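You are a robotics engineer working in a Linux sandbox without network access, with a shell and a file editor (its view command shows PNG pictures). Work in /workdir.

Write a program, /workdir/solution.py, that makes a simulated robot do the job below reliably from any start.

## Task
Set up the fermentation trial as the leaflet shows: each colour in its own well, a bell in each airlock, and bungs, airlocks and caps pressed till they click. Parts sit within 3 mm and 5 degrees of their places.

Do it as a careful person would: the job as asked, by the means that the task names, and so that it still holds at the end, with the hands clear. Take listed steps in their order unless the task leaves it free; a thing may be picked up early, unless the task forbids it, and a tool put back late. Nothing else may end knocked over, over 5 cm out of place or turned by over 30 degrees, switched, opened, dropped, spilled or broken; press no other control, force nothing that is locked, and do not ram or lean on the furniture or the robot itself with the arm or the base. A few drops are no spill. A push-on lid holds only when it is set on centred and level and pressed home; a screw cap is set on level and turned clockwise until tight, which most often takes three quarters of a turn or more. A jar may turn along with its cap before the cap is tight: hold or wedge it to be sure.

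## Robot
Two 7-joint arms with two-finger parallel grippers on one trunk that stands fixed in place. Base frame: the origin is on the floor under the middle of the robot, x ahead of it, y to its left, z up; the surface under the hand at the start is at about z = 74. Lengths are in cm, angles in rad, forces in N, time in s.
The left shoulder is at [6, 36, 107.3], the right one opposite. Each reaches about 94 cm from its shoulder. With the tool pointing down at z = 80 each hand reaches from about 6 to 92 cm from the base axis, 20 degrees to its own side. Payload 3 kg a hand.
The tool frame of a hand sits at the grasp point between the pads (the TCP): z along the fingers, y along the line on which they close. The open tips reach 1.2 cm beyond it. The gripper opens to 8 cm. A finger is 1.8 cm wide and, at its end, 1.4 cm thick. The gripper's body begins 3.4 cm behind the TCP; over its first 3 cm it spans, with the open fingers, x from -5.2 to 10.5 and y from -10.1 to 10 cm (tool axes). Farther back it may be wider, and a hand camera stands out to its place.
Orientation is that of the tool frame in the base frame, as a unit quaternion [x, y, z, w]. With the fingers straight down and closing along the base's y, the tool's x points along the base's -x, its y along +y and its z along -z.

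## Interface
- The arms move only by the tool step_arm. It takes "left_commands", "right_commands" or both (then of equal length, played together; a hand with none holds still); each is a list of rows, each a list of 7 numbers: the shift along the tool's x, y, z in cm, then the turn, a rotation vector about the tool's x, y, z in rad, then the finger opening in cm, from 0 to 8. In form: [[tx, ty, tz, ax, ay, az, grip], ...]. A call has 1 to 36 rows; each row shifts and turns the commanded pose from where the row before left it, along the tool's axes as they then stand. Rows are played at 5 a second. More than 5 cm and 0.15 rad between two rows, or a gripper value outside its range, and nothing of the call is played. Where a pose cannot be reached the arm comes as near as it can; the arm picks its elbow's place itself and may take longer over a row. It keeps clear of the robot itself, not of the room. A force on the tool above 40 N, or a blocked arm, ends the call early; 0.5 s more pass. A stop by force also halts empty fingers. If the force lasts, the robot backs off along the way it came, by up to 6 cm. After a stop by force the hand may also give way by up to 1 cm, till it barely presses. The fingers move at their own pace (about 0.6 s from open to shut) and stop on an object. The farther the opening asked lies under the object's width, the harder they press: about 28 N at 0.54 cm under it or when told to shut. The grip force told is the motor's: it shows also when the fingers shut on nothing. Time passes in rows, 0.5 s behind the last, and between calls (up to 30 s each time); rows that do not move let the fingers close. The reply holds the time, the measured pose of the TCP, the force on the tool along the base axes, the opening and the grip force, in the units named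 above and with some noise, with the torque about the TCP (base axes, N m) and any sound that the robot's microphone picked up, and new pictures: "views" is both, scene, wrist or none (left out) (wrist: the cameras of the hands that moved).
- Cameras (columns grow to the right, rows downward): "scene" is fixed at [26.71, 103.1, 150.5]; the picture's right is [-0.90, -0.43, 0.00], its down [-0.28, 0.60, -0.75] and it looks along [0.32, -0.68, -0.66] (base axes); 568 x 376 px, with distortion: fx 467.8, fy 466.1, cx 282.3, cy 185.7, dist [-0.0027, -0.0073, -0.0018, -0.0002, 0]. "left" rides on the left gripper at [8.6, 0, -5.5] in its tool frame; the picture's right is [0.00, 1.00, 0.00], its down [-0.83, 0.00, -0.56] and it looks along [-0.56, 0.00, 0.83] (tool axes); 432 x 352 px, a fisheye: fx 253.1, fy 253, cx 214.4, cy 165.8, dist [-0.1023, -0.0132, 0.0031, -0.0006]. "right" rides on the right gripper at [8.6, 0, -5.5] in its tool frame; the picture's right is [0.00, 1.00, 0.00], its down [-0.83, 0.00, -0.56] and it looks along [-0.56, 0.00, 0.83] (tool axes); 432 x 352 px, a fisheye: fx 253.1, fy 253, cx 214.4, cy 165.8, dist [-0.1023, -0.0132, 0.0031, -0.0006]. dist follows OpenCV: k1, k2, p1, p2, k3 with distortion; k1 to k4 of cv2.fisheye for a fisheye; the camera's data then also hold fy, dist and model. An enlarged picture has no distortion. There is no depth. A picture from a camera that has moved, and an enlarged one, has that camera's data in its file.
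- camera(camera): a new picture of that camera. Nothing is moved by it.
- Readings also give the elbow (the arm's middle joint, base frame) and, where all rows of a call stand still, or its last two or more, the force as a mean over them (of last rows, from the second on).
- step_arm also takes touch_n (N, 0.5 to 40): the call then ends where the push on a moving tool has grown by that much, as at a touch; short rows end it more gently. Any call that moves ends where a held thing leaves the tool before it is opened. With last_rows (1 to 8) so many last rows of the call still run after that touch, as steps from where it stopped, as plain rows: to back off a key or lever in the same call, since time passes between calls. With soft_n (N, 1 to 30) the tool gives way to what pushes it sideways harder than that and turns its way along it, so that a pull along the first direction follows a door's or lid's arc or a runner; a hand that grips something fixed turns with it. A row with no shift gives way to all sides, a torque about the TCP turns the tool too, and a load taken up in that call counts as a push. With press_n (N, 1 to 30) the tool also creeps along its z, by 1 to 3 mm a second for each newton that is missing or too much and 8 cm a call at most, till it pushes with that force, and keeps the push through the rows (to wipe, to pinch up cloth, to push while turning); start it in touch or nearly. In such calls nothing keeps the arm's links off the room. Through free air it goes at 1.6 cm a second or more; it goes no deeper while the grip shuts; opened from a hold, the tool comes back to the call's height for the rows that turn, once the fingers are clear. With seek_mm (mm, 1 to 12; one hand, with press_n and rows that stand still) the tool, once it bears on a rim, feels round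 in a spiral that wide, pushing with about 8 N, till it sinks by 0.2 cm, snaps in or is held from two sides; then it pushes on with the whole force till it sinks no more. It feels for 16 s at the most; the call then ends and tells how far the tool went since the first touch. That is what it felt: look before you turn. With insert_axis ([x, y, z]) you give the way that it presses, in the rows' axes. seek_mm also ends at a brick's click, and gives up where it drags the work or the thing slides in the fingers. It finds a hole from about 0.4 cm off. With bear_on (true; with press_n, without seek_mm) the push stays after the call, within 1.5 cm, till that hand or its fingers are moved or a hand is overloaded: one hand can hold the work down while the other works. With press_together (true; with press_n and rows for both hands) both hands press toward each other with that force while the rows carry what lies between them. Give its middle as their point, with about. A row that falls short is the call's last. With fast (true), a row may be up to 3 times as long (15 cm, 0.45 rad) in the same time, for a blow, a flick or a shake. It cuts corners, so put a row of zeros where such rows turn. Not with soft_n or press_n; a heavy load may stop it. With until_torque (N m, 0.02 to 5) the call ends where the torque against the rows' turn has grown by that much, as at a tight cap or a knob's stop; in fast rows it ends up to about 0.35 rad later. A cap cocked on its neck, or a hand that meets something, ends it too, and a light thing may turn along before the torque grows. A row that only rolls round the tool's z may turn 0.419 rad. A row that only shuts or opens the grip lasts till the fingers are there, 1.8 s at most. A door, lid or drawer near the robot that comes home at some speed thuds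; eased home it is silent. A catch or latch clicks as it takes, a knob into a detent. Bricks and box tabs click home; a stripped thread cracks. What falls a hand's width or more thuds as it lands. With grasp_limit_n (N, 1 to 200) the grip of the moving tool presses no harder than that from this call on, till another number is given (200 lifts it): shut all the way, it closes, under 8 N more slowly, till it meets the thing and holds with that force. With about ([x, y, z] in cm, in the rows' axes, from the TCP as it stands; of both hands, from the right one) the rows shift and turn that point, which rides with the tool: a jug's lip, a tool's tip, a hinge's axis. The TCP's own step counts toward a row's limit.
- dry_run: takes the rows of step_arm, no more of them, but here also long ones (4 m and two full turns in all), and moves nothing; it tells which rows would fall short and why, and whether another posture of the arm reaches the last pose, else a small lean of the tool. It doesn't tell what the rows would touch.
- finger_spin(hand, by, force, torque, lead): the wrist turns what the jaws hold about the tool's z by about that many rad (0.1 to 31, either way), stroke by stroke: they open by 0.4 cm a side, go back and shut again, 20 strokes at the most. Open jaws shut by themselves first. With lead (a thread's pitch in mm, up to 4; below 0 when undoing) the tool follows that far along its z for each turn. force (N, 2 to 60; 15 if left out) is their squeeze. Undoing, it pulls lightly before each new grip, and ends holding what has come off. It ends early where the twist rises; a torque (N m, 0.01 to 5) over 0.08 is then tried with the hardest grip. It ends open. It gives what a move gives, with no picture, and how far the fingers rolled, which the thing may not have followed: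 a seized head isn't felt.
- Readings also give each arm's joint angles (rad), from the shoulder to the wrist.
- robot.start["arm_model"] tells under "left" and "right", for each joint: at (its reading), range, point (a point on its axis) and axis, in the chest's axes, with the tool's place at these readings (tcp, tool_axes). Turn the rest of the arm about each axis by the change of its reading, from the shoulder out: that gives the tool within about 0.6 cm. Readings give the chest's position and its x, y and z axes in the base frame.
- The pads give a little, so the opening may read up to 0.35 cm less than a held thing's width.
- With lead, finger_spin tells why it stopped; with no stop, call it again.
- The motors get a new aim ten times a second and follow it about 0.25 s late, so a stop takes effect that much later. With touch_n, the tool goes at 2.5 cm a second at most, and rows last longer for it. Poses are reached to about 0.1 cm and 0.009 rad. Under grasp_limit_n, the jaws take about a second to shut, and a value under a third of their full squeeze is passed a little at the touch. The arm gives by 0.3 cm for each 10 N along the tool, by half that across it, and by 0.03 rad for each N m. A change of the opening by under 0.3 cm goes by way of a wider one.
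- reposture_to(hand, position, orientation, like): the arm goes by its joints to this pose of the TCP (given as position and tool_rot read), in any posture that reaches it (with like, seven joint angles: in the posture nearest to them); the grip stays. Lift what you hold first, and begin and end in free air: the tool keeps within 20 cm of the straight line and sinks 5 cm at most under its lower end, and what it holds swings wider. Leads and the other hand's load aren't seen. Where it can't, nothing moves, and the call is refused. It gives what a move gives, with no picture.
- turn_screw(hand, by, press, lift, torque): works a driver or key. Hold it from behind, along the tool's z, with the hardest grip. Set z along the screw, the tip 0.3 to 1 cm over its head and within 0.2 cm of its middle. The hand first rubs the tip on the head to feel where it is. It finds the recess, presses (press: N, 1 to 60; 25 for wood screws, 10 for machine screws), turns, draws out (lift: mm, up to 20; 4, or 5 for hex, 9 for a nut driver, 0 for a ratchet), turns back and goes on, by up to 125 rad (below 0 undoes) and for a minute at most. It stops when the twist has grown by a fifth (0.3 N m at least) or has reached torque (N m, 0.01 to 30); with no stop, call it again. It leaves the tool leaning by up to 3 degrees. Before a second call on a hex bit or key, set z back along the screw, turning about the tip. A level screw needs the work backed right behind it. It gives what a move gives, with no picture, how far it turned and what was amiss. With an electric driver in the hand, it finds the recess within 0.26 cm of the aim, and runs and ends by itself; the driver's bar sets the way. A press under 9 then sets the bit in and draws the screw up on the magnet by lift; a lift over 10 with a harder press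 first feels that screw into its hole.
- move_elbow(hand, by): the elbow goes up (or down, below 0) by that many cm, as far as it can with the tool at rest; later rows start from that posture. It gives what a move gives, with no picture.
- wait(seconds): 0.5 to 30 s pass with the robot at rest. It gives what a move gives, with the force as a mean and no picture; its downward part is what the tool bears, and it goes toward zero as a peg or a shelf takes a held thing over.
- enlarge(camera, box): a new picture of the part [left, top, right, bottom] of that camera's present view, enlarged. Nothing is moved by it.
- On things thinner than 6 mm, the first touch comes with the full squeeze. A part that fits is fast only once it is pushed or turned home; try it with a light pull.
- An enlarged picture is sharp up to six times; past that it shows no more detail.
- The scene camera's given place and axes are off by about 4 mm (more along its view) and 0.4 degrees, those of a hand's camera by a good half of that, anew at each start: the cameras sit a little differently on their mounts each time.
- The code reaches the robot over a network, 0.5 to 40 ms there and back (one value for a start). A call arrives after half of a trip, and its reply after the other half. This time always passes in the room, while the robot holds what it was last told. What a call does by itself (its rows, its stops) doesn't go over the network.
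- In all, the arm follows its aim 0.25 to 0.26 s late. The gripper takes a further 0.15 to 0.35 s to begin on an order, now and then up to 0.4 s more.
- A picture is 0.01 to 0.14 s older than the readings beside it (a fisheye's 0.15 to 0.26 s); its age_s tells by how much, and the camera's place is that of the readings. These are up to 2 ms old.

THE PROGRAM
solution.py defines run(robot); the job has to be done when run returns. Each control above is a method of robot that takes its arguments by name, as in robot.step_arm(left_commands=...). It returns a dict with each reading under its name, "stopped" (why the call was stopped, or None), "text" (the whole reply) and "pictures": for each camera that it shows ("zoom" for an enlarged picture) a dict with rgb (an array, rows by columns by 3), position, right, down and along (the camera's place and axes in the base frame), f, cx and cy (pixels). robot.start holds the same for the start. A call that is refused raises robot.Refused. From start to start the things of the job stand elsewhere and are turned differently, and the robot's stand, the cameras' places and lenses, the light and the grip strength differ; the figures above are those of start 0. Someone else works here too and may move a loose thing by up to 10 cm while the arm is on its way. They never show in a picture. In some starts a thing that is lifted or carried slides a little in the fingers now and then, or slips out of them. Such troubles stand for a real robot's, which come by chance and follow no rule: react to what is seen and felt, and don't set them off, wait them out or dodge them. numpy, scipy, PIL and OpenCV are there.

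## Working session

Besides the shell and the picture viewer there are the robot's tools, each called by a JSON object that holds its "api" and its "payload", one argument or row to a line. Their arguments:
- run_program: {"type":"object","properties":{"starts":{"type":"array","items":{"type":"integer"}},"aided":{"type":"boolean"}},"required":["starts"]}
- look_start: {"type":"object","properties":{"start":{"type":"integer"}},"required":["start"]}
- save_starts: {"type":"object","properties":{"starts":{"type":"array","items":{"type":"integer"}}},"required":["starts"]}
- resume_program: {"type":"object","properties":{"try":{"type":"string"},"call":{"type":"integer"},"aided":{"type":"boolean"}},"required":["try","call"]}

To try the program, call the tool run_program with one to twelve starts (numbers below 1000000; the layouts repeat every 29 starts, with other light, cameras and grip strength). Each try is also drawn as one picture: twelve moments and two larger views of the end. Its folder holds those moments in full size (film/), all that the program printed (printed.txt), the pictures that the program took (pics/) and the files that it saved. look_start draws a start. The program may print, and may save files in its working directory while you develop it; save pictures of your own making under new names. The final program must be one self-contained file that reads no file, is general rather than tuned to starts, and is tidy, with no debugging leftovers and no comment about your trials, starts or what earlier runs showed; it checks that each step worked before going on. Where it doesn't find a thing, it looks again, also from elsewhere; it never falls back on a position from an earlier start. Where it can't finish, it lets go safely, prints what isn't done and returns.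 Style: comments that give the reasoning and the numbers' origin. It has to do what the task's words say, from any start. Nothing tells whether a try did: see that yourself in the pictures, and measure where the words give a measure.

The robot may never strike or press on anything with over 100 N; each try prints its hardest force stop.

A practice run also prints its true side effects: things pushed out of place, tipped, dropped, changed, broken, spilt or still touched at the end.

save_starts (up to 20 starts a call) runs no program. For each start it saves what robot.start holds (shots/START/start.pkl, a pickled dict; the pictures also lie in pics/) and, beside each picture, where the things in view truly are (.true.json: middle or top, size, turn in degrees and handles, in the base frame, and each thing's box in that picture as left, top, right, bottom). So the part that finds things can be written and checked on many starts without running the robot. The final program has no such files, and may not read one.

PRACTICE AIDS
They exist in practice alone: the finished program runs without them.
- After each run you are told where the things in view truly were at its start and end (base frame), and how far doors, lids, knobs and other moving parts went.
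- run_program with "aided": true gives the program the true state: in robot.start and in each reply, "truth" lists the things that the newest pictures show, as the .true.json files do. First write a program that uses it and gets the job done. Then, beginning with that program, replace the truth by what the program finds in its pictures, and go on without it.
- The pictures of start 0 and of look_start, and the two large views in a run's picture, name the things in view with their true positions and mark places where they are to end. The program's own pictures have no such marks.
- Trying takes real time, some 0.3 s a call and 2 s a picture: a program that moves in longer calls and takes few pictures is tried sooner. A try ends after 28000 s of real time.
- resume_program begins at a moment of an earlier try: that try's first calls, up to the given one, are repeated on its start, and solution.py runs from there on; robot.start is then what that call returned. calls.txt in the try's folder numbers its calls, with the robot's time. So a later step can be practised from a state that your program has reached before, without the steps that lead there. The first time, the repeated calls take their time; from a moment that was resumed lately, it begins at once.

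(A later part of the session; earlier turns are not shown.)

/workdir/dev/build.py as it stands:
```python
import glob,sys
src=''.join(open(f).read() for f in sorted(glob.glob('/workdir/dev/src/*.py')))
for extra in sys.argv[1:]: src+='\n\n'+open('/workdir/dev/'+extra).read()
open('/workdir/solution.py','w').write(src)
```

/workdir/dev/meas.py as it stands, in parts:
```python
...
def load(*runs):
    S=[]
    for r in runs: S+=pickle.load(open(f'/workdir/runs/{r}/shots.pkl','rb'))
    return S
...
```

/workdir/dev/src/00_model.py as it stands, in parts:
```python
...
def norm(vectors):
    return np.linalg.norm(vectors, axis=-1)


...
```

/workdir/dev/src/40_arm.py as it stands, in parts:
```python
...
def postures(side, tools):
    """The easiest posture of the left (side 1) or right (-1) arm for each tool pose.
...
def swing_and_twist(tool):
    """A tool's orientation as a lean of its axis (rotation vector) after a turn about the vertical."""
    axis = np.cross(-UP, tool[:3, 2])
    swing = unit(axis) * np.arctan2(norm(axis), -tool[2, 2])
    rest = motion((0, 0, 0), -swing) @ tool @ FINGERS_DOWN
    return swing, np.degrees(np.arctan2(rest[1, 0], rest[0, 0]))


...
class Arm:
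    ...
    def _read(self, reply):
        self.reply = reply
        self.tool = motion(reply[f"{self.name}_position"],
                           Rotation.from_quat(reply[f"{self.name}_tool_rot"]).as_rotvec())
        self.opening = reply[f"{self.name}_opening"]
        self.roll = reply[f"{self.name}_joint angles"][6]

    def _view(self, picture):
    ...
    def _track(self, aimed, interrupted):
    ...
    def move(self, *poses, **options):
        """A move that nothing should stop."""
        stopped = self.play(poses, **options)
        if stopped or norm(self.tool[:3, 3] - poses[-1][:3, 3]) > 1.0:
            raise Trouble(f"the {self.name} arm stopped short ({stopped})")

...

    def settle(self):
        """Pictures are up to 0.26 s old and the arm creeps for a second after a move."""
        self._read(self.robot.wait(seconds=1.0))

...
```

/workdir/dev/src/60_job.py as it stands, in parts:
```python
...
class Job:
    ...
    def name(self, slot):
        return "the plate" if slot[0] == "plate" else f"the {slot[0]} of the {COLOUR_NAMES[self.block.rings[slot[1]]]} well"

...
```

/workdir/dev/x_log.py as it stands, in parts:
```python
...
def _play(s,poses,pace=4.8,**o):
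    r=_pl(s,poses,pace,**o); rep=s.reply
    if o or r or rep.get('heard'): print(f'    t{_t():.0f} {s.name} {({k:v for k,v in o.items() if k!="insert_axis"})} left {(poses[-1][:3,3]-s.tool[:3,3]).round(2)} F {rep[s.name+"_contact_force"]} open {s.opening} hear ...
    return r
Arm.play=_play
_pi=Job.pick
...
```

View /workdir/runs/014_start0/film.png

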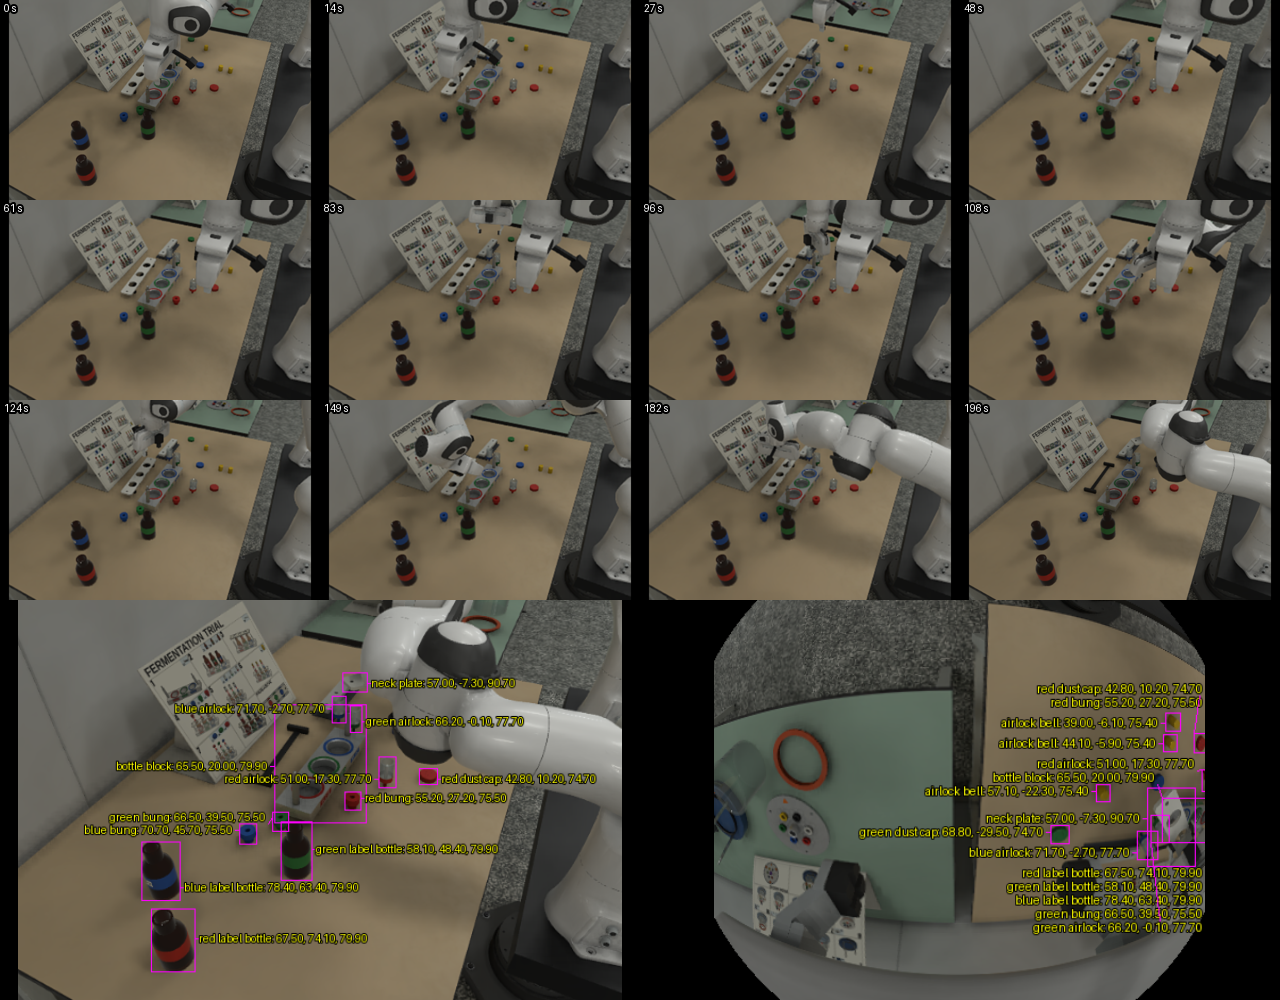

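```bash
cd /workdir/dev; python - <<'E'
p='x_log.py'; s=open(p).read()
s=s.replace("""    return r
Arm.play=_play""","""    if not r and norm(poses[-1][:3,3]-s.tool[:3,3])>0.6 and not o: print('    SHORT',s.name,'aim',poses[-1][:3,3].round(1),'pred',postures(s.side,s.tool[None]),'\\n',rep['text'][:900])
    return r
Arm.play=_play""")
open(p,'w').write(s)
E
python build.py x_log.py
```

```text
(no output)
```

{"api": "run_program", "payload": {
  "starts": [0],
  "aided": true
}}

```text
start 0: the program ran to its end; ended at 200 s after 86 calls; force stops 0; side effects: ft plate is still touched; picture: runs/015_start0/film.png
truly, at the start (base frame, cm): bottle block middle [65.5, 20.0, 79.9], turned -90.0 degrees; neck plate middle [78.8, 17.5, 76.0], turned -85.0 degrees; red label bottle middle [67.5, 74.1, 79.9], turned 67.0 degrees; airlock bell middle [57.1, -22.3, 75.4], turned 53.0 degrees; green label bottle middle [58.1, 48.4, 79.9], turned 6.0 degrees; airlock bell middle [39.0, -6.1, 75.4], turned -107.0 degrees; blue label bottle middle [78.4, 63.4, 79.9], turned 150.0 degrees; airlock bell middle [44.1, -5.9, 75.4], turned 52.0 degrees; red bung middle [55.2, 27.2, 75.5], turned -74.0 degrees; red airlock middle [51.0, 17.3, 77.7], turned -98.0 degrees; red dust cap middle [42.8, 10.2, 74.7], turned -25.0 degrees; green bung middle [66.5, 39.5, 75.5], turned 10.0 degrees; green airlock middle [66.2, -0.1, 77.7], turned 27.0 degrees; green dust cap middle [68.8, -29.5, 74.7], turned -119.0 degrees; blue bung middle [70.7, 45.7, 75.5], turned 27.0 degrees; blue airlock middle [71.7, -2.7, 77.7], turned 0.0 degrees
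truly, at the end (base frame, cm): bottle block middle [65.5, 20.0, 79.9], turned -90.0 degrees; neck plate middle [63.2, -4.1, 90.6], turned -59.0 degrees; red label bottle middle [67.5, 74.1, 79.9], turned 67.0 degrees; airlock bell middle [57.1, -22.3, 75.4], turned 53.0 degrees; green label bottle middle [58.1, 48.4, 79.9], turned 6.0 degrees; airlock bell middle [39.0, -6.1, 75.4], turned -107.0 degrees; blue label bottle middle [78.4, 63.4, 79.9], turned 150.0 degrees; airlock bell middle [44.1, -5.9, 75.4], turned 52.0 degrees; red bung middle [55.2, 27.2, 75.5], turned -74.0 degrees; red airlock middle [51.0, 17.3, 77.7], turned -98.0 degrees; red dust cap middle [42.8, 10.2, 74.7], turned -25.0 degrees; green bung middle [66.5, 39.5, 75.5], turned 10.0 degrees; green airlock middle [66.2, -0.1, 77.7], turned 27.0 degrees; green dust cap middle [68.8, -29.5, 74.7], turned -119.0 degrees; blue bung middle [70.7, 45.7, 75.5], turned 27.0 degrees; blue airlock middle [71.7, -2.7, 77.7], turned 0.0 degrees
 | yellow bell [44.  -5.9] 0.73 | blue bung [70.8 45.8] 0.72 | red airlock [51.1 17.4] 0.72 | red bottle [67.5 74.4] 0.69 | green bottle [58.2 48.5] 0.67
PICK t164 plate at [78.6 17.3 76. ] left cost 1.0 tilt -0 final True roll -1.2
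  [11] t188 pick plate sup 1.00/156 d [0.29 0.18 0.01] r [-0. -0.  0.] at [78.88 17.51 76.01]
    t192 left {'touch_n': 3.5} left [ 0.04  0.05 -0.08] F [0.0, -0.6, 0.0] open 7.31 heard None stop None
    grip 5.46
    SHORT left aim [ 46.1 -28.   82.5] pred Posture(strain=array([0.00030641]), roll=array([-0.43390909]), wrist=array([[ 56.0375627 ,   0.90024997, 112.27691474]]), elbow=array([[ 26.49465297,  21.36989099, 128.09915166]])) 
 time_s: 199.7
left_position: [63.26, -4.14, 91.58]
left_tool_rot: [0.494, 0.869, -0.002, 0.0]
left_contact_force: [-0.5, -0.5, -1.7]
left_wrist_torque: [-0.04, -0.02, 0.02]
left_opening: 5.45
left_grasp_force: 28.3
left_joint angles: [2.859, -1.447, -1.58, 1.48, -1.443, 1.573, 0.162]
left_elbow: [38.37, 36.73, 110.96]
left hand out of reach, approached as far as the arm can: row 13 (row 13: joint 1 at its end (1 is at the shoulder); short by 2.8 cm and 0.052 rad)
right_position: [36.02, -51.82, 112.02]
right_tool_rot: [0.002, 1.0, 0.0, 0.001]
right_contact_force: [-0.2, 0.2, -0.5]
right_wrist_torque: [-0.01, -0.04, 0.01]
right_opening: 7.99
right_grasp_force: 0.1
right_joint angles: [0.803, -1.279, -0.855, 2.501, -0.82, 1.716, 0.332]
right_elbow: [-9.58, -61.12, 121.63]
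left joints allow a turn about the tool's z of: [3.665, -1.92]
chest position: [-0.01, 0.0, 107.29]
chest axes: [[1.0, 
Traceback (most recent call last):
  File "solution.py", line 1624, in run
    try: _run(robot)
         ~~~~^^^^^^^
  File "solution.py", line 1573, in run
    job.work()
    ~~~~~~~~^^
  File "solution.py", line 1558, in work
    self.make_room()
    ~~~~~~~~~~~~~~^^
  File "solution.py", line 1514, in make_room
    self.relocate(part, slot)
    ~~~~~~~~~~~~~^^^^^^^^^^^^
  File "solution.py", line 1502, in relocate
    self.set_down(plan[0].arm, slot)
    ~~~~~~~~~~~~~^^^^^^^^^^^^^^^^^^^
  File "solution.py", line 1372, in set_down
    arm.travel(shift(z=HOVER) @ move.tool, self.things())
    ~~~~~~~~~~^^^^^^^^^^^^^^^^^^^^^^^^^^^^^^^^^^^^^^^^^^^
  File "solution.py", line 961, in travel
    self.move(*poses)
    ~~~~~~~~~^^^^^^^^
  File "solution.py", line 931, in move
    raise Trouble(f"the {self.name} arm stopped short ({stopped})")
<run_path>.Trouble: the left arm stopped short (None)

END seated 0 cpu 30
```

```bash
cd /workdir/dev; cat > x_q.py <<'E'
_pl2=Arm.play
def _play2(s,poses,pace=4.8,**o):
    r=_pl2(s,poses,pace,**o); rep=s.reply; p=postures(s.side,s.tool[None])
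    sw,tw=swing_and_twist(s.tool)
    print('Q',s.name[0],s.tool[:3,3].round(0),'sw',np.degrees(sw[:2]).round(0),'tw',round(tw),np.round(rep[s.name+'_joint angles'],2),'elbow',np.round(rep[s.name+'_elbow']),'pred',p.elbow[0].round(),p.roll.round(2),p.strain.round(2))
    return r
Arm.play=_play2
E
python build.py x_log.py x_q.py; python - <<'E'
import pickle
s=pickle.load(open('/workdir/shots/0/start.pkl','rb'))
import json
print(json.dumps(s['arm_model']['left'])[:2000])
print([ (k) for k in s])
E
```

```text
{"at": [-0.10664, -0.09093, -0.01047, 2.35602, -0.00122, 0.87668, -0.11624], "range": [[-2.86234, 2.86234], [-1.72788, 1.72788], [-2.86234, 2.86234], [0.10472, 3.03687], [-2.86234, 2.86234], [-0.57596, 3.12414], [-3.64774, 2.07694]], "point": [[6.0, 36.0, 0.0], [6.0, 36.0, 0.0], [3.15, 35.69, 31.47], [11.31, 36.65, 32.22], [45.86, 40.7, 13.99], [45.86, 40.7, 13.99], [54.6, 41.72, 3.29]], "axis": [[0.0, 0.0, -1.0], [-0.1064, 0.9943, 0.0], [0.0903, 0.0097, -0.9959], [-0.1168, 0.9932, -0.001], [-0.7633, -0.0892, 0.6398], [-0.116, 0.9933, 0.0], [0.0, 0.0, 1.0]], "slides": [false, false, false, false, false, false, false], "tcp": [54.6, 41.72, -6.71], "tool_axes": [[-1.0, -0.0001, 0.0], [-0.0001, 1.0, 0.0], [0.0, 0.0, -1.0]]}
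['stopped', 'text', 'time_s', 'left_position', 'left_tool_rot', 'left_contact_force', 'left_wrist_torque', 'left_opening', 'left_grasp_force', 'left_joint angles', 'left_elbow', 'right_position', 'right_tool_rot', 'right_contact_force', 'right_wrist_torque', 'right_opening', 'right_grasp_force', 'right_joint angles', 'right_elbow', 'chest position', 'chest axes', 'pictures', 'arm_model']
```

{"api": "run_program", "payload": {
  "starts": [0],
  "aided": true
}}

```text
start 0: the program ran to its end; ended at 200 s after 86 calls; force stops 0; side effects: ft plate is still touched; picture: runs/016_start0/film.png
truly, at the start (base frame, cm): bottle block middle [65.5, 20.0, 79.9], turned -90.0 degrees; neck plate middle [78.8, 17.5, 76.0], turned -85.0 degrees; red label bottle middle [67.5, 74.1, 79.9], turned 67.0 degrees; airlock bell middle [57.1, -22.3, 75.4], turned 53.0 degrees; green label bottle middle [58.1, 48.4, 79.9], turned 6.0 degrees; airlock bell middle [39.0, -6.1, 75.4], turned -107.0 degrees; blue label bottle middle [78.4, 63.4, 79.9], turned 150.0 degrees; airlock bell middle [44.1, -5.9, 75.4], turned 52.0 degrees; red bung middle [55.2, 27.2, 75.5], turned -74.0 degrees; red airlock middle [51.0, 17.3, 77.7], turned -98.0 degrees; red dust cap middle [42.8, 10.2, 74.7], turned -25.0 degrees; green bung middle [66.5, 39.5, 75.5], turned 10.0 degrees; green airlock middle [66.2, -0.1, 77.7], turned 27.0 degrees; green dust cap middle [68.8, -29.5, 74.7], turned -119.0 degrees; blue bung middle [70.7, 45.7, 75.5], turned 27.0 degrees; blue airlock middle [71.7, -2.7, 77.7], turned 0.0 degrees
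truly, at the end (base frame, cm): bottle block middle [65.5, 20.0, 79.9], turned -90.0 degrees; neck plate middle [56.9, -7.4, 90.6], turned -128.0 degrees; red label bottle middle [67.5, 74.1, 79.9], turned 67.0 degrees; airlock bell middle [57.1, -22.3, 75.4], turned 53.0 degrees; green label bottle middle [58.1, 48.4, 79.9], turned 6.0 degrees; airlock bell middle [39.0, -6.1, 75.4], turned -107.0 degrees; blue label bottle middle [78.4, 63.4, 79.9], turned 150.0 degrees; airlock bell middle [44.1, -5.9, 75.4], turned 52.0 degrees; red bung middle [55.2, 27.2, 75.5], turned -74.0 degrees; red airlock middle [51.0, 17.3, 77.7], turned -98.0 degrees; red dust cap middle [42.8, 10.2, 74.7], turned -25.0 degrees; green bung middle [66.5, 39.5, 75.5], turned 10.0 degrees; green airlock middle [66.2, -0.1, 77.7], turned 27.0 degrees; green dust cap middle [68.8, -29.5, 74.7], turned -119.0 degrees; blue bung middle [70.7, 45.7, 75.5], turned 27.0 degrees; blue airlock middle [71.7, -2.7, 77.7], turned 0.0 degrees
-1.24] [0.]
Q l [79. 17. 77.] sw [-0.  0.] tw -86 [ 2.85 -1.31 -2.24  1.15 -1.    1.12 -0.86] elbow [ 39.  39. 111.] pred [ 37.  28. 116.] [-1.24] [0.]
Q l [79. 18. 84.] sw [-0.  0.] tw -86 [ 2.81 -1.21 -2.17  1.2  -0.97  1.21 -0.86] elbow [ 37.  40. 114.] pred [ 35.  29. 120.] [-1.24] [0.]
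    grip 5.45
    SHORT left aim [ 46.  -20.   82.4] pred Posture(strain=array([0.00028552]), roll=array([-1.53890909]), wrist=array([[ 50.10637669,  -1.72095345, 112.2666804 ]]), elbow=array([[ 23.45814461,  20.77329814, 130.32251804]])) 
 time_s: 199.6
left_position: [56.9, -7.4, 91.59]
left_tool_rot: [0.9, 0.437, 0.001, 0.001]
left_contact_force: [-0.1, -0.1, -1.1]
left_wrist_torque: [0.01, -0.04, -0.01]
left_opening: 5.45
left_grasp_force: 28.5
left_joint angles: [2.861, -1.4, -1.602, 1.63, -1.401, 1.529, -0.895]
left_elbow: [38.13, 36.71, 112.63]
left hand out of reach, approached as far as the arm can: row 15 (row 15: joint 1 at its end (1 is at the shoulder); short by 2.2 cm and 0.052 rad)
right_position: [36.14, -51.87, 112.02]
right_tool_rot: [0.0, 1.0, -0.001, -0.001]
right_contact_force: [-1.1, 0.1, -0.4]
right_wrist_torque: [-0.02, -0.01, -0.04]
right_opening: 7.99
right_grasp_force: 0.1
right_joint angles: [0.806, -1.272, -0.857, 2.496, -0.82, 1.716, 0.328]
right_elbow: [-9.12, -61.17, 121.79]
left joints allow a turn about the tool's z of: [2.618, -2.967]
chest position: [-0.01, 0.0, 107.29]
chest axes: [[1.0,
Q l [57. -7. 92.] sw [-0. -0.] tw -128 [ 2.86 -1.4  -1.6   1.63 -1.4   1.53 -0.9 ] elbow [ 38.  37. 113.] pred [ 23.  21. 130.] [-1.54] [0.]
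Traceback (most recent call last):
  File "solution.py", line 1624, in run
    try: _run(robot)
         ~~~~^^^^^^^
  File "solution.py", line 1573, in run
    job.work()
    ~~~~~~~~^^
  File "solution.py", line 1558, in work
    self.make_room()
    ~~~~~~~~~~~~~~^^
  File "solution.py", line 1514, in make_room
    self.relocate(part, slot)
    ~~~~~~~~~~~~~^^^^^^^^^^^^
  File "solution.py", line 1502, in relocate
    self.set_down(plan[0].arm, slot)
    ~~~~~~~~~~~~~^^^^^^^^^^^^^^^^^^^
  File "solution.py", line 1372, in set_down
    arm.travel(shift(z=HOVER) @ move.tool, self.things())
    ~~~~~~~~~~^^^^^^^^^^^^^^^^^^^^^^^^^^^^^^^^^^^^^^^^^^^
  File "solution.py", line 961, in travel
    self.move(*poses)
    ~~~~~~~~~^^^^^^^^
  File "solution.py", line 931, in move
    raise Trouble(f"the {self.name} arm stopped short ({stopped})")
<run_path>.Trouble: the left arm stopped short (None)

END seated 0 cpu 29
```

```bash
cd /workdir; grep -h '^Q' runs/016_start0/printed.txt | tr -s ' ' | cut -c1-200
```

```text
Q r [ 36. -52. 112.] sw [ 0. -0.] tw 0 [-0.01 -0.76 -0.39 2.57 -0.28 1.3 -0.23] elbow [-10. -39. 135.] pred [ -6. -30. 137.] [-0.48] [0.]
Q l [ 36. 52. 108.] sw [ 0. -0.] tw 0 [-0.28 -0.68 -0.19 2.67 -0.13 1.15 -0.38] elbow [ -8. 34. 137.] pred [ -6. 30. 137.] [-0.48] [0.09]
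Q l [ 56. 52. 108.] sw [ 0. -0.] tw 0 [-0.16 -0.07 -0.14 2.13 -0.01 1.08 -0.3 ] elbow [ 12. 38. 140.] pred [ 12. 39. 139.] [-0.28] [0.]
Q l [ 74. 52. 108.] sw [ 0. -15.] tw 0 [-0.15 0.32 -0.11 1.69 0.12 0.89 -0.31] elbow [ 24. 40. 135.] pred [ 23. 40. 135.] [-0.28] [0.]
Q l [ 74. 18. 108.] sw [ -0. -15.] tw 0 [ 0.25 0.35 0.02 1.65 -0.1 0.89 0.33] elbow [ 24. 31. 134.] pred [ 24. 31. 134.] [0.32] [0.]
Q l [ 56. 18. 108.] sw [-0. -0.] tw 0 [ 0.27 -0.06 0.07 2.11 0.01 1.09 0.34] elbow [ 12. 34. 139.] pred [ 12. 33. 139.] [0.32] [0.]
Q l [ 36. 18. 108.] sw [-0. -0.] tw 0 [ 0.37 -0.65 0.16 2.65 0.11 1.13 0.45] elbow [ -6. 39. 137.] pred [ -5. 42. 138.] [0.52] [0.05]
Q l [ 36. 52. 112.] sw [-0. -0.] tw 0 [ 0.02 -0.77 -0.42 2.57 -0.3 1.3 -0.21] elbow [-11. 40. 135.] pred [ -6. 30. 137.] [-0.48] [0.]
Q r [ 36. -38. 108.] sw [ 0. -0.] tw 0 [ 0.1 -0.83 -0.15 2.75 -0.12 1.21 0.04] elbow [-11. -39. 135.] pred [-11. -34. 135.] [-0.08] [0.32]
Q r [ 56. -38. 108.] sw [ 0. -0.] tw 0 [ 0.16 -0.14 -0.19 2.21 -0.03 1.07 -0.01] elbow [ 9. -37. 140.] pred [ 10. -36. 140.] [-0.03] [0.]
Q r [ 74. -38. 108.] sw [ 0. -15.] tw 0 [ 0.13 0.27 -0.18 1.77 0.08 0.85 -0.08] elbow [ 22. -35. 136.] pred [ 22. -37. 136.] [-0.03] [0.]
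Q r [ 74. -8. 108.] sw [ 0. -15.] tw 0 [ 0.5 0.45 -0.1 1.49 -0.07 0.96 0.44] elbow [ 25. -27. 132.] pred [ 25. -27. 132.] [0.47] [0.]
Q r [ 56. -8. 108.] sw [-0. -0.] tw 0 [ 0.55 0.07 -0.04 1.96 -0. 1.11 0.52] elbow [ 15. -31. 138.] pred [ 15. -31. 138.] [0.52] [0.]
Q r [ 36. -8. 108.] sw [-0. -0.] tw 0 [ 0.67 -0.43 0.07 2.49 0.03 1.08 0.73] elbow [ 1. -39. 140.] pred [ 2. -40. 139.] [0.77] [0.]
Q r [64. 19. 92.] sw [ 18. -18.] tw -135 [ 0.56 0.78 0.25 1.46 -0.3 0.49 -3. ] elbow [ 29. -20. 124.] pred [ 27. -18. 124.] [-3.1] [0.02]
Q r [70. 3. 95.] sw [19. 5.] tw 105 [ 0.41 0.71 0.09 1.38 0.34 1. -1.53] elbow [ 30. -25. 126.] pred [ 30. -24. 126.] [-1.54] [0.]
Q r [58. 24. 92.] sw [-25. -43.] tw 150 [ 1.22 1.05 -0.34 1.01 -0.62 1.18 -1.31] elbow [ 19. -8. 116.] pred [ 22. -9. 117.] [-1.24] [0.7]
Q r [61. 16. 93.] sw [ 0. -0.] tw 45 [ 0.92 0.82 -0.24 1.23 0.2 1.12 -0.12] elbow [ 25. -15. 123.] pred [ 27. -16. 123.] [-0.03] [0.]
Q r [67. 12. 92.] sw [48. 13.] tw -75 [ 0.59 0.84 -0.11 1.32 1.13 1.07 1.2 ] elbow [ 31. -21. 122.] pred [ 31. -22. 122.] [1.22] [0.]
Q r [50. 29. 95.] sw [-10. -17.] tw -30 [ 1.35 0.99 -0.55 1. 0.11 1.22 1.52] elbow [ 17. -7. 119.] pred [ 20. -9. 120.] [1.68] [0.75]
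Q r [ 36. -52. 112.] sw [-0. 0.] tw 0 [ 0.81 -1.28 -0.86 2.5 -0.82 1.72 0.33] elbow [ -9. -61. 121.] pred [ -6. -30. 137.] [-0.48] [0.]
Q l [71. 18. 93.] sw [ 0. -0.] tw 165 [ 0.61 0.57 -0.41 1.68 0.27 0.94 -3.29] elbow [ 27. 25. 130.] pred [ 29. 31. 130.] [-3.1] [0.01]
Q l [74. 35. 95.] sw [-18. 10.] tw -120 [ 0.3 0.72 -0.51 1.39 0.62 1.38 -2.44] elbow [ 32. 32. 127.] pred [ 32. 37. 127.] [-2.29] [0.]
Q l [63. 12. 92.] sw [ 48. -13.] tw -105 [ 1.42 0.9 -0.99 1.75 -0.13 1.09 -1.22] elbow [ 17. 10. 123.] pred [ 25. 21. 129.] [-0.84] [0.01]
Q l [60. 22. 93.] sw [-0. -0.] tw -15 [ 1.37 0.5 -1.15 2.15 0.61 0.87 -0.41] elbow [ 17. 20. 133.] pred [ 20. 33. 136.] [0.02] [0.]
Q l [68. 28. 92.] sw [-48. 13.] tw 75 [ 0.57 0.79 -0.86 1.67 1.27 1.68 0.65] elbow [ 31. 27. 126.] pred [ 30. 39. 129.] [0.82] [0.]
Q l [57. 5. 95.] sw [ 17. -10.] tw 60 [ 1.79 0.91 -1.32 1.97 0.63 1. 1.26] elbow [ 8. 9. 125.] pred [ 16. 19. 134.] [1.73] [0.4]
Q l [ 36. 52. 112.] sw [0. 0.] tw 0 [ 1.96 0.83 -2.58 2.56 0.41 1.35 -0.88] elbow [ 3. 17. 133.] pred [ -6. 29. 137.] [-0.48] [0.]
Q l [79. 17. 84.] sw [ 0. -0.] tw -86 [ 2.82 -1.19 -2.19 1.22 -0.96 1.18 -0.85] elbow [ 38. 39. 114.] pred [ 35. 29. 120.] [-1.24] [0.]
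Q l [79. 17. 84.] sw [ 0. -0.] tw -86 [ 2.81 -1.19 -2.19 1.22 -0.96 1.18 -0.85] elbow [ 38. 40. 115.] pred [ 35. 29. 120.] [-1.24] [0.]
Q l [79. 18. 83.] sw [ 0. -0.] tw -86 [ 2.82 -1.21 -2.2 1.2 -0.96 1.17 -0.85] elbow [ 38. 39. 114.] pred [ 35. 29. 119.] [-1.24] [0.]
Q l [79. 17. 77.] sw [ 0. -0.] tw -86 [ 2.85 -1.31 -2.24 1.16 -1.01 1.11 -0.85] elbow [ 39. 39. 111.] pred [ 37. 28. 116.] [-1.24] [0.]
Q l [79. 17. 77.] sw [-0. 0.] tw -86 [ 2.85 -1.31 -2.24 1.15 -1. 1.12 -0.86] elbow [ 39. 39. 111.] pred [ 37. 28. 116.] [-1.24] [0.]
Q l [79. 18. 84.] sw [-0. 0.] tw -86 [ 2.81 -1.21 -2.17 1.2 -0.97 1.21 -0.86] elbow [ 37. 40. 114.] pred [ 35. 29. 120.] [-1.24] [0.]
Q l [57. -7. 92.] sw [-0. -0.] tw -128 [ 2.86 -1.4 -1.6 1.63 -1.4 1.53 -0.9 ] elbow [ 38. 37. 113.] pred [ 23. 21. 130.] [-1.54] [0.]
```

```bash
cd /workdir/dev; python - <<'E'
p='src/40_arm.py'; s=open(p).read()
s=s.replace("""        self.roll = reply[f"{self.name}_joint angles"][6]
""","""        self.joints = reply[f"{self.name}_joint angles"]
        self.roll = self.joints[6]
""")
s=s.replace("""        self.move(*poses)
        if grip is not None""","""        self.move(*poses)
        self.raise_elbow()
        if grip is not None""")
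s=s.replace("""    def settle(self):
""","""    def raise_elbow(self):
        \"\"\"Left alone, the elbow drifts aside from move to move until the shoulder winds up.\"\"\"
        if abs(self.joints[2]) > 0.25:
            self._read(self.robot.move_elbow(hand=self.name, by=25))
            self._track(self.command, False)

    def settle(self):
""")
open(p,'w').write(s)
E
cat >> x_q.py <<'E'
_re=Arm.raise_elbow
def _re2(s):
    t=s.reply['time_s']; a=s.tool; _re(s)
    if s.reply['time_s']!=t: print('Q   elbow',round(s.reply['time_s']-t,1),'s',np.round(s.joints,2),np.round(s.reply[s.name+'_elbow']),(s.tool-a)[:3,3].round(2),s.reply['stopped'],[l for l in s.reply['text'].split('\n') if ':' not in l[:22]])
Arm.raise_elbow=_re2
E
python build.py x_log.py x_q.py
```

```text
(no output)
```

{"api": "run_program", "payload": {
  "starts": [0],
  "aided": true
}}

```text
start 0: the program ran to its end; ended at 1233 s after 690 calls; force stops 0; side effects: none; picture: runs/017_start0/film.png
truly, at the start (base frame, cm): bottle block middle [65.5, 20.0, 79.9], turned -90.0 degrees; neck plate middle [78.8, 17.5, 76.0], turned -85.0 degrees; red label bottle middle [67.5, 74.1, 79.9], turned 67.0 degrees; airlock bell middle [57.1, -22.3, 75.4], turned 53.0 degrees; green label bottle middle [58.1, 48.4, 79.9], turned 6.0 degrees; airlock bell middle [39.0, -6.1, 75.4], turned -107.0 degrees; blue label bottle middle [78.4, 63.4, 79.9], turned 150.0 degrees; airlock bell middle [44.1, -5.9, 75.4], turned 52.0 degrees; red bung middle [55.2, 27.2, 75.5], turned -74.0 degrees; red airlock middle [51.0, 17.3, 77.7], turned -98.0 degrees; red dust cap middle [42.8, 10.2, 74.7], turned -25.0 degrees; green bung middle [66.5, 39.5, 75.5], turned 10.0 degrees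; green airlock middle [66.2, -0.1, 77.7], turned 27.0 degrees; green dust cap middle [68.8, -29.5, 74.7], turned -119.0 degrees; blue bung middle [70.7, 45.7, 75.5], turned 27.0 degrees; blue airlock middle [71.7, -2.7, 77.7], turned 0.0 degrees
truly, at the end (base frame, cm): bottle block middle [65.5, 20.0, 79.9], turned -90.0 degrees; neck plate middle [65.5, 20.0, 84.2], turned -90.0 degrees; red label bottle middle [65.4, 28.5, 80.7], turned 26.0 degrees; airlock bell middle [65.6, 20.1, 91.1], turned 93.0 degrees; green label bottle middle [65.6, 20.0, 80.7], turned -24.0 degrees; airlock bell middle [65.5, 28.6, 91.0], turned -57.0 degrees; blue label bottle middle [65.5, 11.6, 80.7], turned 150.0 degrees; airlock bell middle [65.7, 11.5, 91.0], turned 92.0 degrees; red bung middle [65.4, 28.5, 86.6], turned -45.0 degrees; red airlock middle [65.4, 28.5, 89.6], turned -108.0 degrees; red dust cap middle [65.4, 28.5, 93.2], turned 4.0 degrees; green bung middle [65.6, 20.1, 86.7], turned -29.0 degrees; green airlock middle [65.6, 20.1, 89.7], turned -24.0 degrees; green dust cap middle [65.6, 20.1, 93.3], turned 51.0 degrees; blue bung middle [65.5, 11.6, 86.6], turned 6.0 degrees; blue airlock middle [65.5, 11.6, 89.6], turned -30.0 degrees
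.  34. 139.] pred [ 12.  34. 139.] [0.37] [0.]
Q l [ 36.  18. 108.] sw [0. 0.] tw 0 [ 0.26 -0.65  0.26  2.64  0.17  1.14  0.4 ] elbow [ -7.  37. 137.] pred [ -4.  43. 138.] [0.57] [0.05]
Q   elbow 0.8 s [ 0.26 -0.65  0.26  2.64  0.17  1.14  0.4 ] [ -7.  37. 137.] [0.02 0.   0.  ] None ['left hand out of reach, approached as far as the arm can: row 1']
Q l [ 36.  52. 112.] sw [-0.  0.] tw 0 [-0.08 -0.73 -0.34  2.57 -0.23  1.28 -0.27] elbow [ -9.  37. 136.] pred [ -6.  30. 137.] [-0.48] [0.]
Q   elbow 1.0 s [-0.25 -0.7  -0.2   2.58 -0.14  1.26 -0.36] [ -8.  34. 137.] [ 0.01 -0.02  0.  ] None ['left hand out of reach, approached as far as the arm can: row 1']
Q r [ 36. -38. 108.] sw [0. 0.] tw 0 [-0.1  -0.83  0.03  2.76  0.02  1.21 -0.09] elbow [-11. -34. 135.] pred [-12. -34. 135.] [-0.08] [0.34]
Q r [ 56. -38. 108.] sw [0. 0.] tw 0 [-0.1  -0.15  0.06  2.22  0.01  1.07 -0.05] elbow [ 10. -36. 140.] pred [ 10. -37. 140.] [-0.03] [0.]
Q r [ 74. -38. 108.] sw [  0. -15.] tw 0 [-0.09  0.26  0.06  1.78 -0.01  0.84 -0.03] elbow [ 22. -37. 136.] pred [ 22. -37. 136.] [-0.03] [0.]
Q r [ 74.  -8. 108.] sw [  0. -15.] tw 0 [ 0.29  0.46  0.15  1.48 -0.21  0.97  0.52] elbow [ 26. -29. 132.] pred [ 26. -27. 132.] [0.47] [0.]
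Q r [ 56.  -8. 108.] sw [ 0. -0.] tw 0 [ 0.29  0.07  0.22  1.96 -0.02  1.11  0.52] elbow [ 15. -31. 138.] pred [ 15. -31. 138.] [0.52] [0.]
Q r [ 36.  -8. 108.] sw [ 0. -0.] tw 0 [ 0.41 -0.45  0.31  2.48  0.15  1.09  0.63] elbow [ -1. -36. 139.] pred [  3. -40. 139.] [0.77] [0.]
Q   elbow 0.8 s [ 0.41 -0.45  0.31  2.48  0.15  1.09  0.63] [ -1. -36. 139.] [ 0.02  0.   -0.01] None ['right hand out of reach, approached as far as the arm can: row 1']
  [112] t1233 sharpen block sup 0.69/974 d [-0.08 -0.06  0.  ] r [-0.     0.     0.001] at [65.52 19.92 79.92]
  [113] t1233 sharpen leaflet sup 0.98/866 d [0.06 0.15 0.  ] r [ 0.    -0.     0.014] at [ 87.56  12.65 114.  ]
  [114] t1233 sharpen rack sup 0.85/435 d [ 0.09 -0.23 -0.  ] r [ 0.     0.    -0.003] at [ 76.09 -12.23  75.65]
 [115] LOCATE 0 
Traceback (most recent call last):
  File "solution.py", line 1632, in run
    try: _run(robot)
         ~~~~^^^^^^^
  File "solution.py", line 1581, in run
    job.work()
    ~~~~~~~~^^
  File "solution.py", line 1571, in work
    self.advance(slots)
    ~~~~~~~~~~~~^^^^^^^
  File "solution.py", line 1536, in advance
    raise Changed(f"{self.name(slots[0])} is not in sight")
<run_path>.Changed: the cap of the green well is not in sight

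END seated 15 cpu 116
```

```bash
cd /workdir; grep -h '^Q' runs/017_start0/printed.txt | tr -s ' ' | cut -c1-190 | sed -n '15,44p'; grep -v '^Q' runs/017_start0/printed.txt | tr -s ' ' | cut -c1-200 | tail -n +11 | head -60
```

```text
Q r [ 56. -8. 108.] sw [-0. -0.] tw 0 [ 0.41 0.07 0.11 1.96 -0.01 1.11 0.52] elbow [ 15. -31. 138.] pred [ 15. -31. 138.] [0.52] [0.]
Q r [ 36. -8. 108.] sw [-0. -0.] tw 0 [ 0.51 -0.44 0.22 2.48 0.1 1.08 0.67] elbow [ -0. -37. 139.] pred [ 2. -40. 139.] [0.77] [0.]
Q r [64. 19. 92.] sw [ 18. -17.] tw -135 [ 0.47 0.8 0.35 1.46 -0.4 0.51 -2.94] elbow [ 30. -21. 124.] pred [ 27. -18. 124.] [-3.15] [0.02]
Q elbow 1.1 s [ 0.62 0.77 0.17 1.47 -0.18 0.48 -3.08] [ 28. -19. 124.] [-0.01 0.01 -0.05] None ['right hand out of reach, approached as far as the arm can: row 1']
Q r [69. 3. 95.] sw [19. 5.] tw 105 [ 0.49 0.7 -0.01 1.39 0.41 1.01 -1.56] elbow [ 30. -24. 126.] pred [ 30. -24. 126.] [-1.54] [0.]
Q r [58. 24. 92.] sw [-25. -43.] tw 150 [ 1.27 1.08 -0.44 1. -0.54 1.17 -1.34] elbow [ 19. -7. 116.] pred [ 22. -9. 116.] [-1.24] [0.76]
Q elbow 1.2 s [ 1.13 1.04 -0.18 0.98 -0.77 1.24 -1.27] [ 21. -8. 116.] [ 0.01 -0.01 -0.01] None ['right hand out of reach, approached as far as the arm can: row 1']
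Q r [61. 16. 93.] sw [ 0. -0.] tw 45 [ 0.78 0.8 -0.04 1.23 0.03 1.11 -0.04] elbow [ 27. -16. 124.] pred [ 27. -16. 123.] [-0.03] [0.]
Q r [67. 12. 92.] sw [48. 13.] tw -75 [0.45 0.84 0.1 1.34 0.98 0.99 1.24] elbow [ 32. -23. 122.] pred [ 31. -22. 122.] [1.22] [0.]
Q r [50. 29. 95.] sw [-10. -17.] tw -30 [ 1.25 0.95 -0.35 1. -0.08 1.22 1.59] elbow [ 18. -9. 119.] pred [ 19. -9. 120.] [1.63] [0.78]
Q elbow 0.8 s [ 1.25 0.95 -0.35 1. -0.08 1.22 1.59] [ 18. -9. 119.] [-0.01 0. -0.01] None ['right hand out of reach, approached as far as the arm can: row 1']
Q r [ 36. -52. 112.] sw [0. 0.] tw 0 [ 0.69 -1.17 -0.83 2.52 -0.74 1.62 0.24] elbow [-11. -58. 125.] pred [ -6. -30. 137.] [-0.48] [0.]
Q elbow 1.8 s [-0.21 -0.72 -0.23 2.58 -0.15 1.27 -0.34] [ -9. -35. 137.] [0.05 0.04 0.02] None ['right hand out of reach, approached as far as the arm can: row 1']
Q l [71. 18. 93.] sw [-0. -0.] tw 165 [ 0.18 0.53 0.1 1.69 -0.06 0.92 -3.1 ] elbow [ 29. 31. 130.] pred [ 29. 31. 130.] [-3.1] [0.01]
Q l [74. 35. 95.] sw [-17. 10.] tw -120 [-0.01 0.66 -0.07 1.42 0.34 1.29 -2.3 ] elbow [ 32. 37. 128.] pred [ 32. 37. 127.] [-2.29] [0.]
Q l [63. 12. 92.] sw [ 48. -13.] tw -105 [ 0.92 0.62 -0.37 1.71 -0.64 1.24 -0.91] elbow [ 23. 18. 129.] pred [ 25. 21. 129.] [-0.84] [0.01]
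Q elbow 0.8 s [ 0.92 0.62 -0.37 1.71 -0.64 1.24 -0.91] [ 23. 18. 129.] [ 0. 0.02 -0.01] None ['left hand out of reach, approached as far as the arm can: row 1']
Q l [60. 22. 93.] sw [0. 0.] tw -15 [ 0.66 0.23 -0.4 2.18 0.13 0.75 -0.09] elbow [ 20. 30. 136.] pred [ 20. 33. 136.] [0.02] [0.]
Q elbow 0.9 s [ 0.66 0.23 -0.4 2.18 0.13 0.75 -0.09] [ 20. 30. 136.] [0. 0. 0.] None ['left hand out of reach, approached as far as the arm can: row 1']
Q l [68. 28. 92.] sw [-48. 13.] tw 75 [ 0.23 0.62 -0.39 1.69 1.01 1.46 0.73] elbow [ 31. 34. 128.] pred [ 30. 39. 129.] [0.82] [0.]
Q elbow 1.1 s [ 0.05 0.6 -0.17 1.7 0.91 1.39 0.77] [ 30. 36. 129.] [ 0.01 0. -0.06] None ['left hand out of reach, approached as far as the arm can: row 1']
Q l [57. 5. 95.] sw [ 17. -10.] tw 60 [ 0.93 0.33 -0.31 2. -0.33 0.9 1.89] elbow [ 19. 23. 135.] pred [ 15. 19. 134.] [1.73] [0.39]
Q elbow 0.8 s [ 0.93 0.32 -0.31 2. -0.33 0.9 1.89] [ 19. 24. 134.] [0.01 0.03 0.1 ] None ['left hand out of reach, approached as far as the arm can: row 1']
Q l [ 36. 52. 112.] sw [0. 0.] tw 0 [ 0.53 -1.02 -0.76 2.53 -0.63 1.5 0.12] elbow [-12. 53. 129.] pred [ -6. 30. 137.] [-0.48] [0.]
Q elbow 1.6 s [-0.18 -0.71 -0.26 2.57 -0.18 1.27 -0.32] [ -9. 35. 137.] [ 0.04 -0.03 -0.04] None ['left hand out of reach, approached as far as the arm can: row 1']
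Q l [79. 17. 84.] sw [-0. 0.] tw -86 [ 0.22 0.92 0.04 1.27 -0.04 0.96 -1.22] elbow [ 36. 29. 120.] pred [ 35. 29. 120.] [-1.24] [0.]
Q l [79. 17. 84.] sw [-0. 0.] tw -85 [ 0.22 0.92 0.04 1.27 -0.04 0.96 -1.22] elbow [ 36. 29. 120.] pred [ 35. 29. 120.] [-1.24] [0.]
Q l [79. 18. 83.] sw [-0. 0.] tw -85 [ 0.22 0.94 0.04 1.24 -0.04 0.96 -1.23] elbow [ 36. 29. 119.] pred [ 36. 29. 119.] [-1.24] [0.]
Q l [79. 17. 77.] sw [-0. 0.] tw -86 [ 0.22 1.06 0.04 1.2 -0.05 0.88 -1.23] elbow [ 37. 29. 116.] pred [ 37. 29. 116.] [-1.24] [0.]
Q l [79. 17. 77.] sw [-0. 0.] tw -86 [ 0.22 1.06 0.04 1.2 -0.05 0.88 -1.23] elbow [ 37. 29. 116.] pred [ 37. 29. 116.] [-1.24] [0.]
PICK t177 plate at [78.6 17.3 76. ] left cost 0.9 tilt -0 final True roll -1.2
 [11] t200 pick plate sup 1.00/156 d [0.27 0.19 0.02] r [-0.001 -0. 0. ] at [78.89 17.53 76.02]
 t204 left {'touch_n': 3.5} left [-0.04 0.04 -0.03] F [0.8, -0.4, 0.8] open 7.31 heard None stop None
 grip 5.48
 [12] t215 measure_held plate sup 0.69/85 d [ 0.06 0.05 -0.02] r [-0.003 0.001 -0.003] at [ 46.1 -20.01 81.49]
 t219 left {'touch_n': 2} left [-0.09 -0. -0.47] F [0.3, -0.6, -0.9] open 5.48 heard None stop stopped in row 8 (left hand): the force on the tool changed by as much as was asked; the commanded pose n
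PICK t222 green bottle at [58.2 48.4 79.9] left cost 0.5 tilt -0 final True roll -1.6
 [14] t237 pick green bottle sup 0.78/213 d [ 0.07 0.01 -0.02] r [-0.001 0. 0. ] at [58.25 48.45 79.85]
 t241 left {'touch_n': 3.5} left [ 0.12 -0.01 -0.01] F [-0.5, 0.1, -0.6] open 4.87 heard None stop None
 grip 3.14
 [15] t250 measure_held green bottle sup 0.83/192 d [ 0.01 0.09 -0.02] r [-0. 0.005 -0. ] at [63.74 14.43 87.01]
 [16] t250 seat block sup 1.00/105 d [ 0.05 -0. 0. ] r [-0. -0. 0.] at [65.62 20.02 79.93]
 t256 left {'touch_n': 4} left [ 0.09 -0.08 -0.49] F [0.5, 0.0, 0.6] open 3.14 heard None stop stopped in row 16 (left hand): the force on the tool changed by as much as was asked; the commanded pose 
 [17] t260 inspect green bottle sup 0.69/107 d [-0.05 0.03 0.02] r [-0.017 0.005 -0. ] at [65.56 20.06 80.72]
PICK t260 blue bottle at [78.4 63.4 79.9] left cost 0.8 tilt 10 final True roll -2.0
 [19] t269 pick blue bottle sup 0.76/205 d [0.1 0.1 0. ] r [-0.001 0.002 0. ] at [78.52 63.47 79.88]
 t273 left {'touch_n': 3.5} left [ 0.06 0.06 -0.04] F [0.1, 0.7, -0.5] open 4.84 heard None stop None
 grip 3.11
 [20] t284 measure_held blue bottle sup 0.86/181 d [-0.03 0.12 0.02] r [-0. -0.002 0. ] at [60.53 6.34 86.73]
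 [21] t284 seat block sup 1.00/110 d [ 0.02 -0.03 0. ] r [ 0. -0. -0.] at [65.65 19.99 79.93]
 t290 left {'touch_n': 4} left [-0.08 -0.05 -0.43] F [-0.3, 0.0, -0.7] open 3.12 heard None stop stopped in row 17 (left hand): the force on the tool changed by as much as was asked; the commanded pos
 [22] t294 inspect blue bottle sup 0.73/119 d [0.02 0.04 0. ] r [-0.012 0.008 -0. ] at [65.64 11.53 80.71]
PICK t294 red bottle at [67.2 74.1 79.9] left cost 0.5 tilt -0 final True roll -1.2
 [24] t305 pick red bottle sup 0.82/211 d [ 0.43 0.06 -0.03] r [-0. 0.001 0. ] at [67.62 74.15 79.85]
 t309 left {'touch_n': 3.5} left [-0.11 0. 0.09] F [0.4, 0.6, -0.7] open 4.8 heard None stop None
 grip 3.04
 [25] t318 measure_held red bottle sup 0.76/188 d [ 0.08 0.1 -0.05] r [0.007 0.004 0. ] at [58.8 27.45 87.17]
 [26] t318 seat block sup 1.00/91 d [-0.06 0.02 -0.02] r [-0.001 0. 0. ] at [65.59 20.01 79.92]
 t322 left {'touch_n': 4} left [-0.05 -0. -2.26] F [-1.0, 0.7, -1.7] open 3.04 heard None stop stopped in row 8 (left hand): the force on the tool changed by as much as was asked; the commanded pose n
 t340 left {'press_n': 8, 'seek_mm': 4} left [ 0.26 -0.14 1.81] F [1.4, -3.0, 8.9] open 3.02 heard None stop None
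 SHORT left aim [65.3 28.5 92.4] pred Posture(strain=array([0.00097951]), roll=array([-1.23754545]), wrist=array([[ 56.29811774, 29.90851276, 112.43287602]]), elbow=array([[ 24.07895269, 34.31470739, 
 time_s: 343.4
left_position: [65.06, 28.57, 91.76]
left_tool_rot: [0.634, 0.773, -0.002, 0.003]
left_contact_force: [-0.5, -0.4, 0.0]
left_wrist_torque: [0.01, 0.02, -0.02]
left_opening: 4.53
left_grasp_force: 0.0
left_joint angles: [0.003, 0.335, 0.124, 2.046, -0.051, 0.759, -1.215]
left_elbow: [24.13, 34.69, 134.61]
right_position: [35.97, -51.83, 112.02]
right_tool_rot: [-0.001, 1.0, 0.001, 0.0]
right_contact_force: [0.0, -0.5, -0.1]
right_wrist_torque: [0.0, 0.03, 0.0]
right_opening: 7.99
right_grasp_force: 0.2
right_joint angles: [-0.211, -0.717, -0.23, 2.581, -0.155, 1.267, -0.34]
right_elbow: [-8.64, -34.87, 136.3]
left joints allow a turn about the tool's z of: [2.967, -3.491]
chest position: [0.0, 0.0, 107.29]
chest axes: [[1.0, 0.0, -0.0001], [0.0, 1.0, 0.0], [0.0001, 0.0, 1.0]]
 [27] t345 inspect red bottle sup 0.69/101 d [ 0.02 0.01 -0.02] r [-0.013 0.003 0. ] at [65.62 28.52 80.67]
PICK t345 plate at [ 46. -20. 74.4] left cost 1.0 tilt -0 final True roll -1.7
 [29] t354 pick plate sup 1.00/158 d [ 0.05 -0.02 0. ] r [ 0. -0. 0.001] at [ 46.05 -20.02 74.4 ]
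 t358 left {'touch_n': 3.5} left [-0. 0.1 0.06] F [0.3, 0.0, 0.7] open 7.31 heard None stop stopped in row 2 (left hand): the force on the tool changed by as much as was asked; the commanded pose now 
 grip 5.45
 [30] t368 measure_held plate sup 0.59/83 d [ 0.04 0.08 -0.04] r [-0.004 -0.023 -0.008] at [58.45 17.01 91.12]
 [31] t368 seat block sup 0.94/17 d [ 0.04 -0. 0.01] r [-0. -0. -0.001] at [65.63 20.01 79.92]
 t374 left {'touch_n': 7} left [-0.02 -0.1 -1.16] F [-0.5, 0.4, -0.2] open 5.45 heard None stop stopped in row 16 (left hand): the force on the tool changed by as much as was asked; the commanded pose
 t392 left {'press_n': 8, 'seek_mm': 4} left [ 0.05 -0.02 0.69] F [-1.1, -0.2, 7.9] open 5.47 heard None stop None
```

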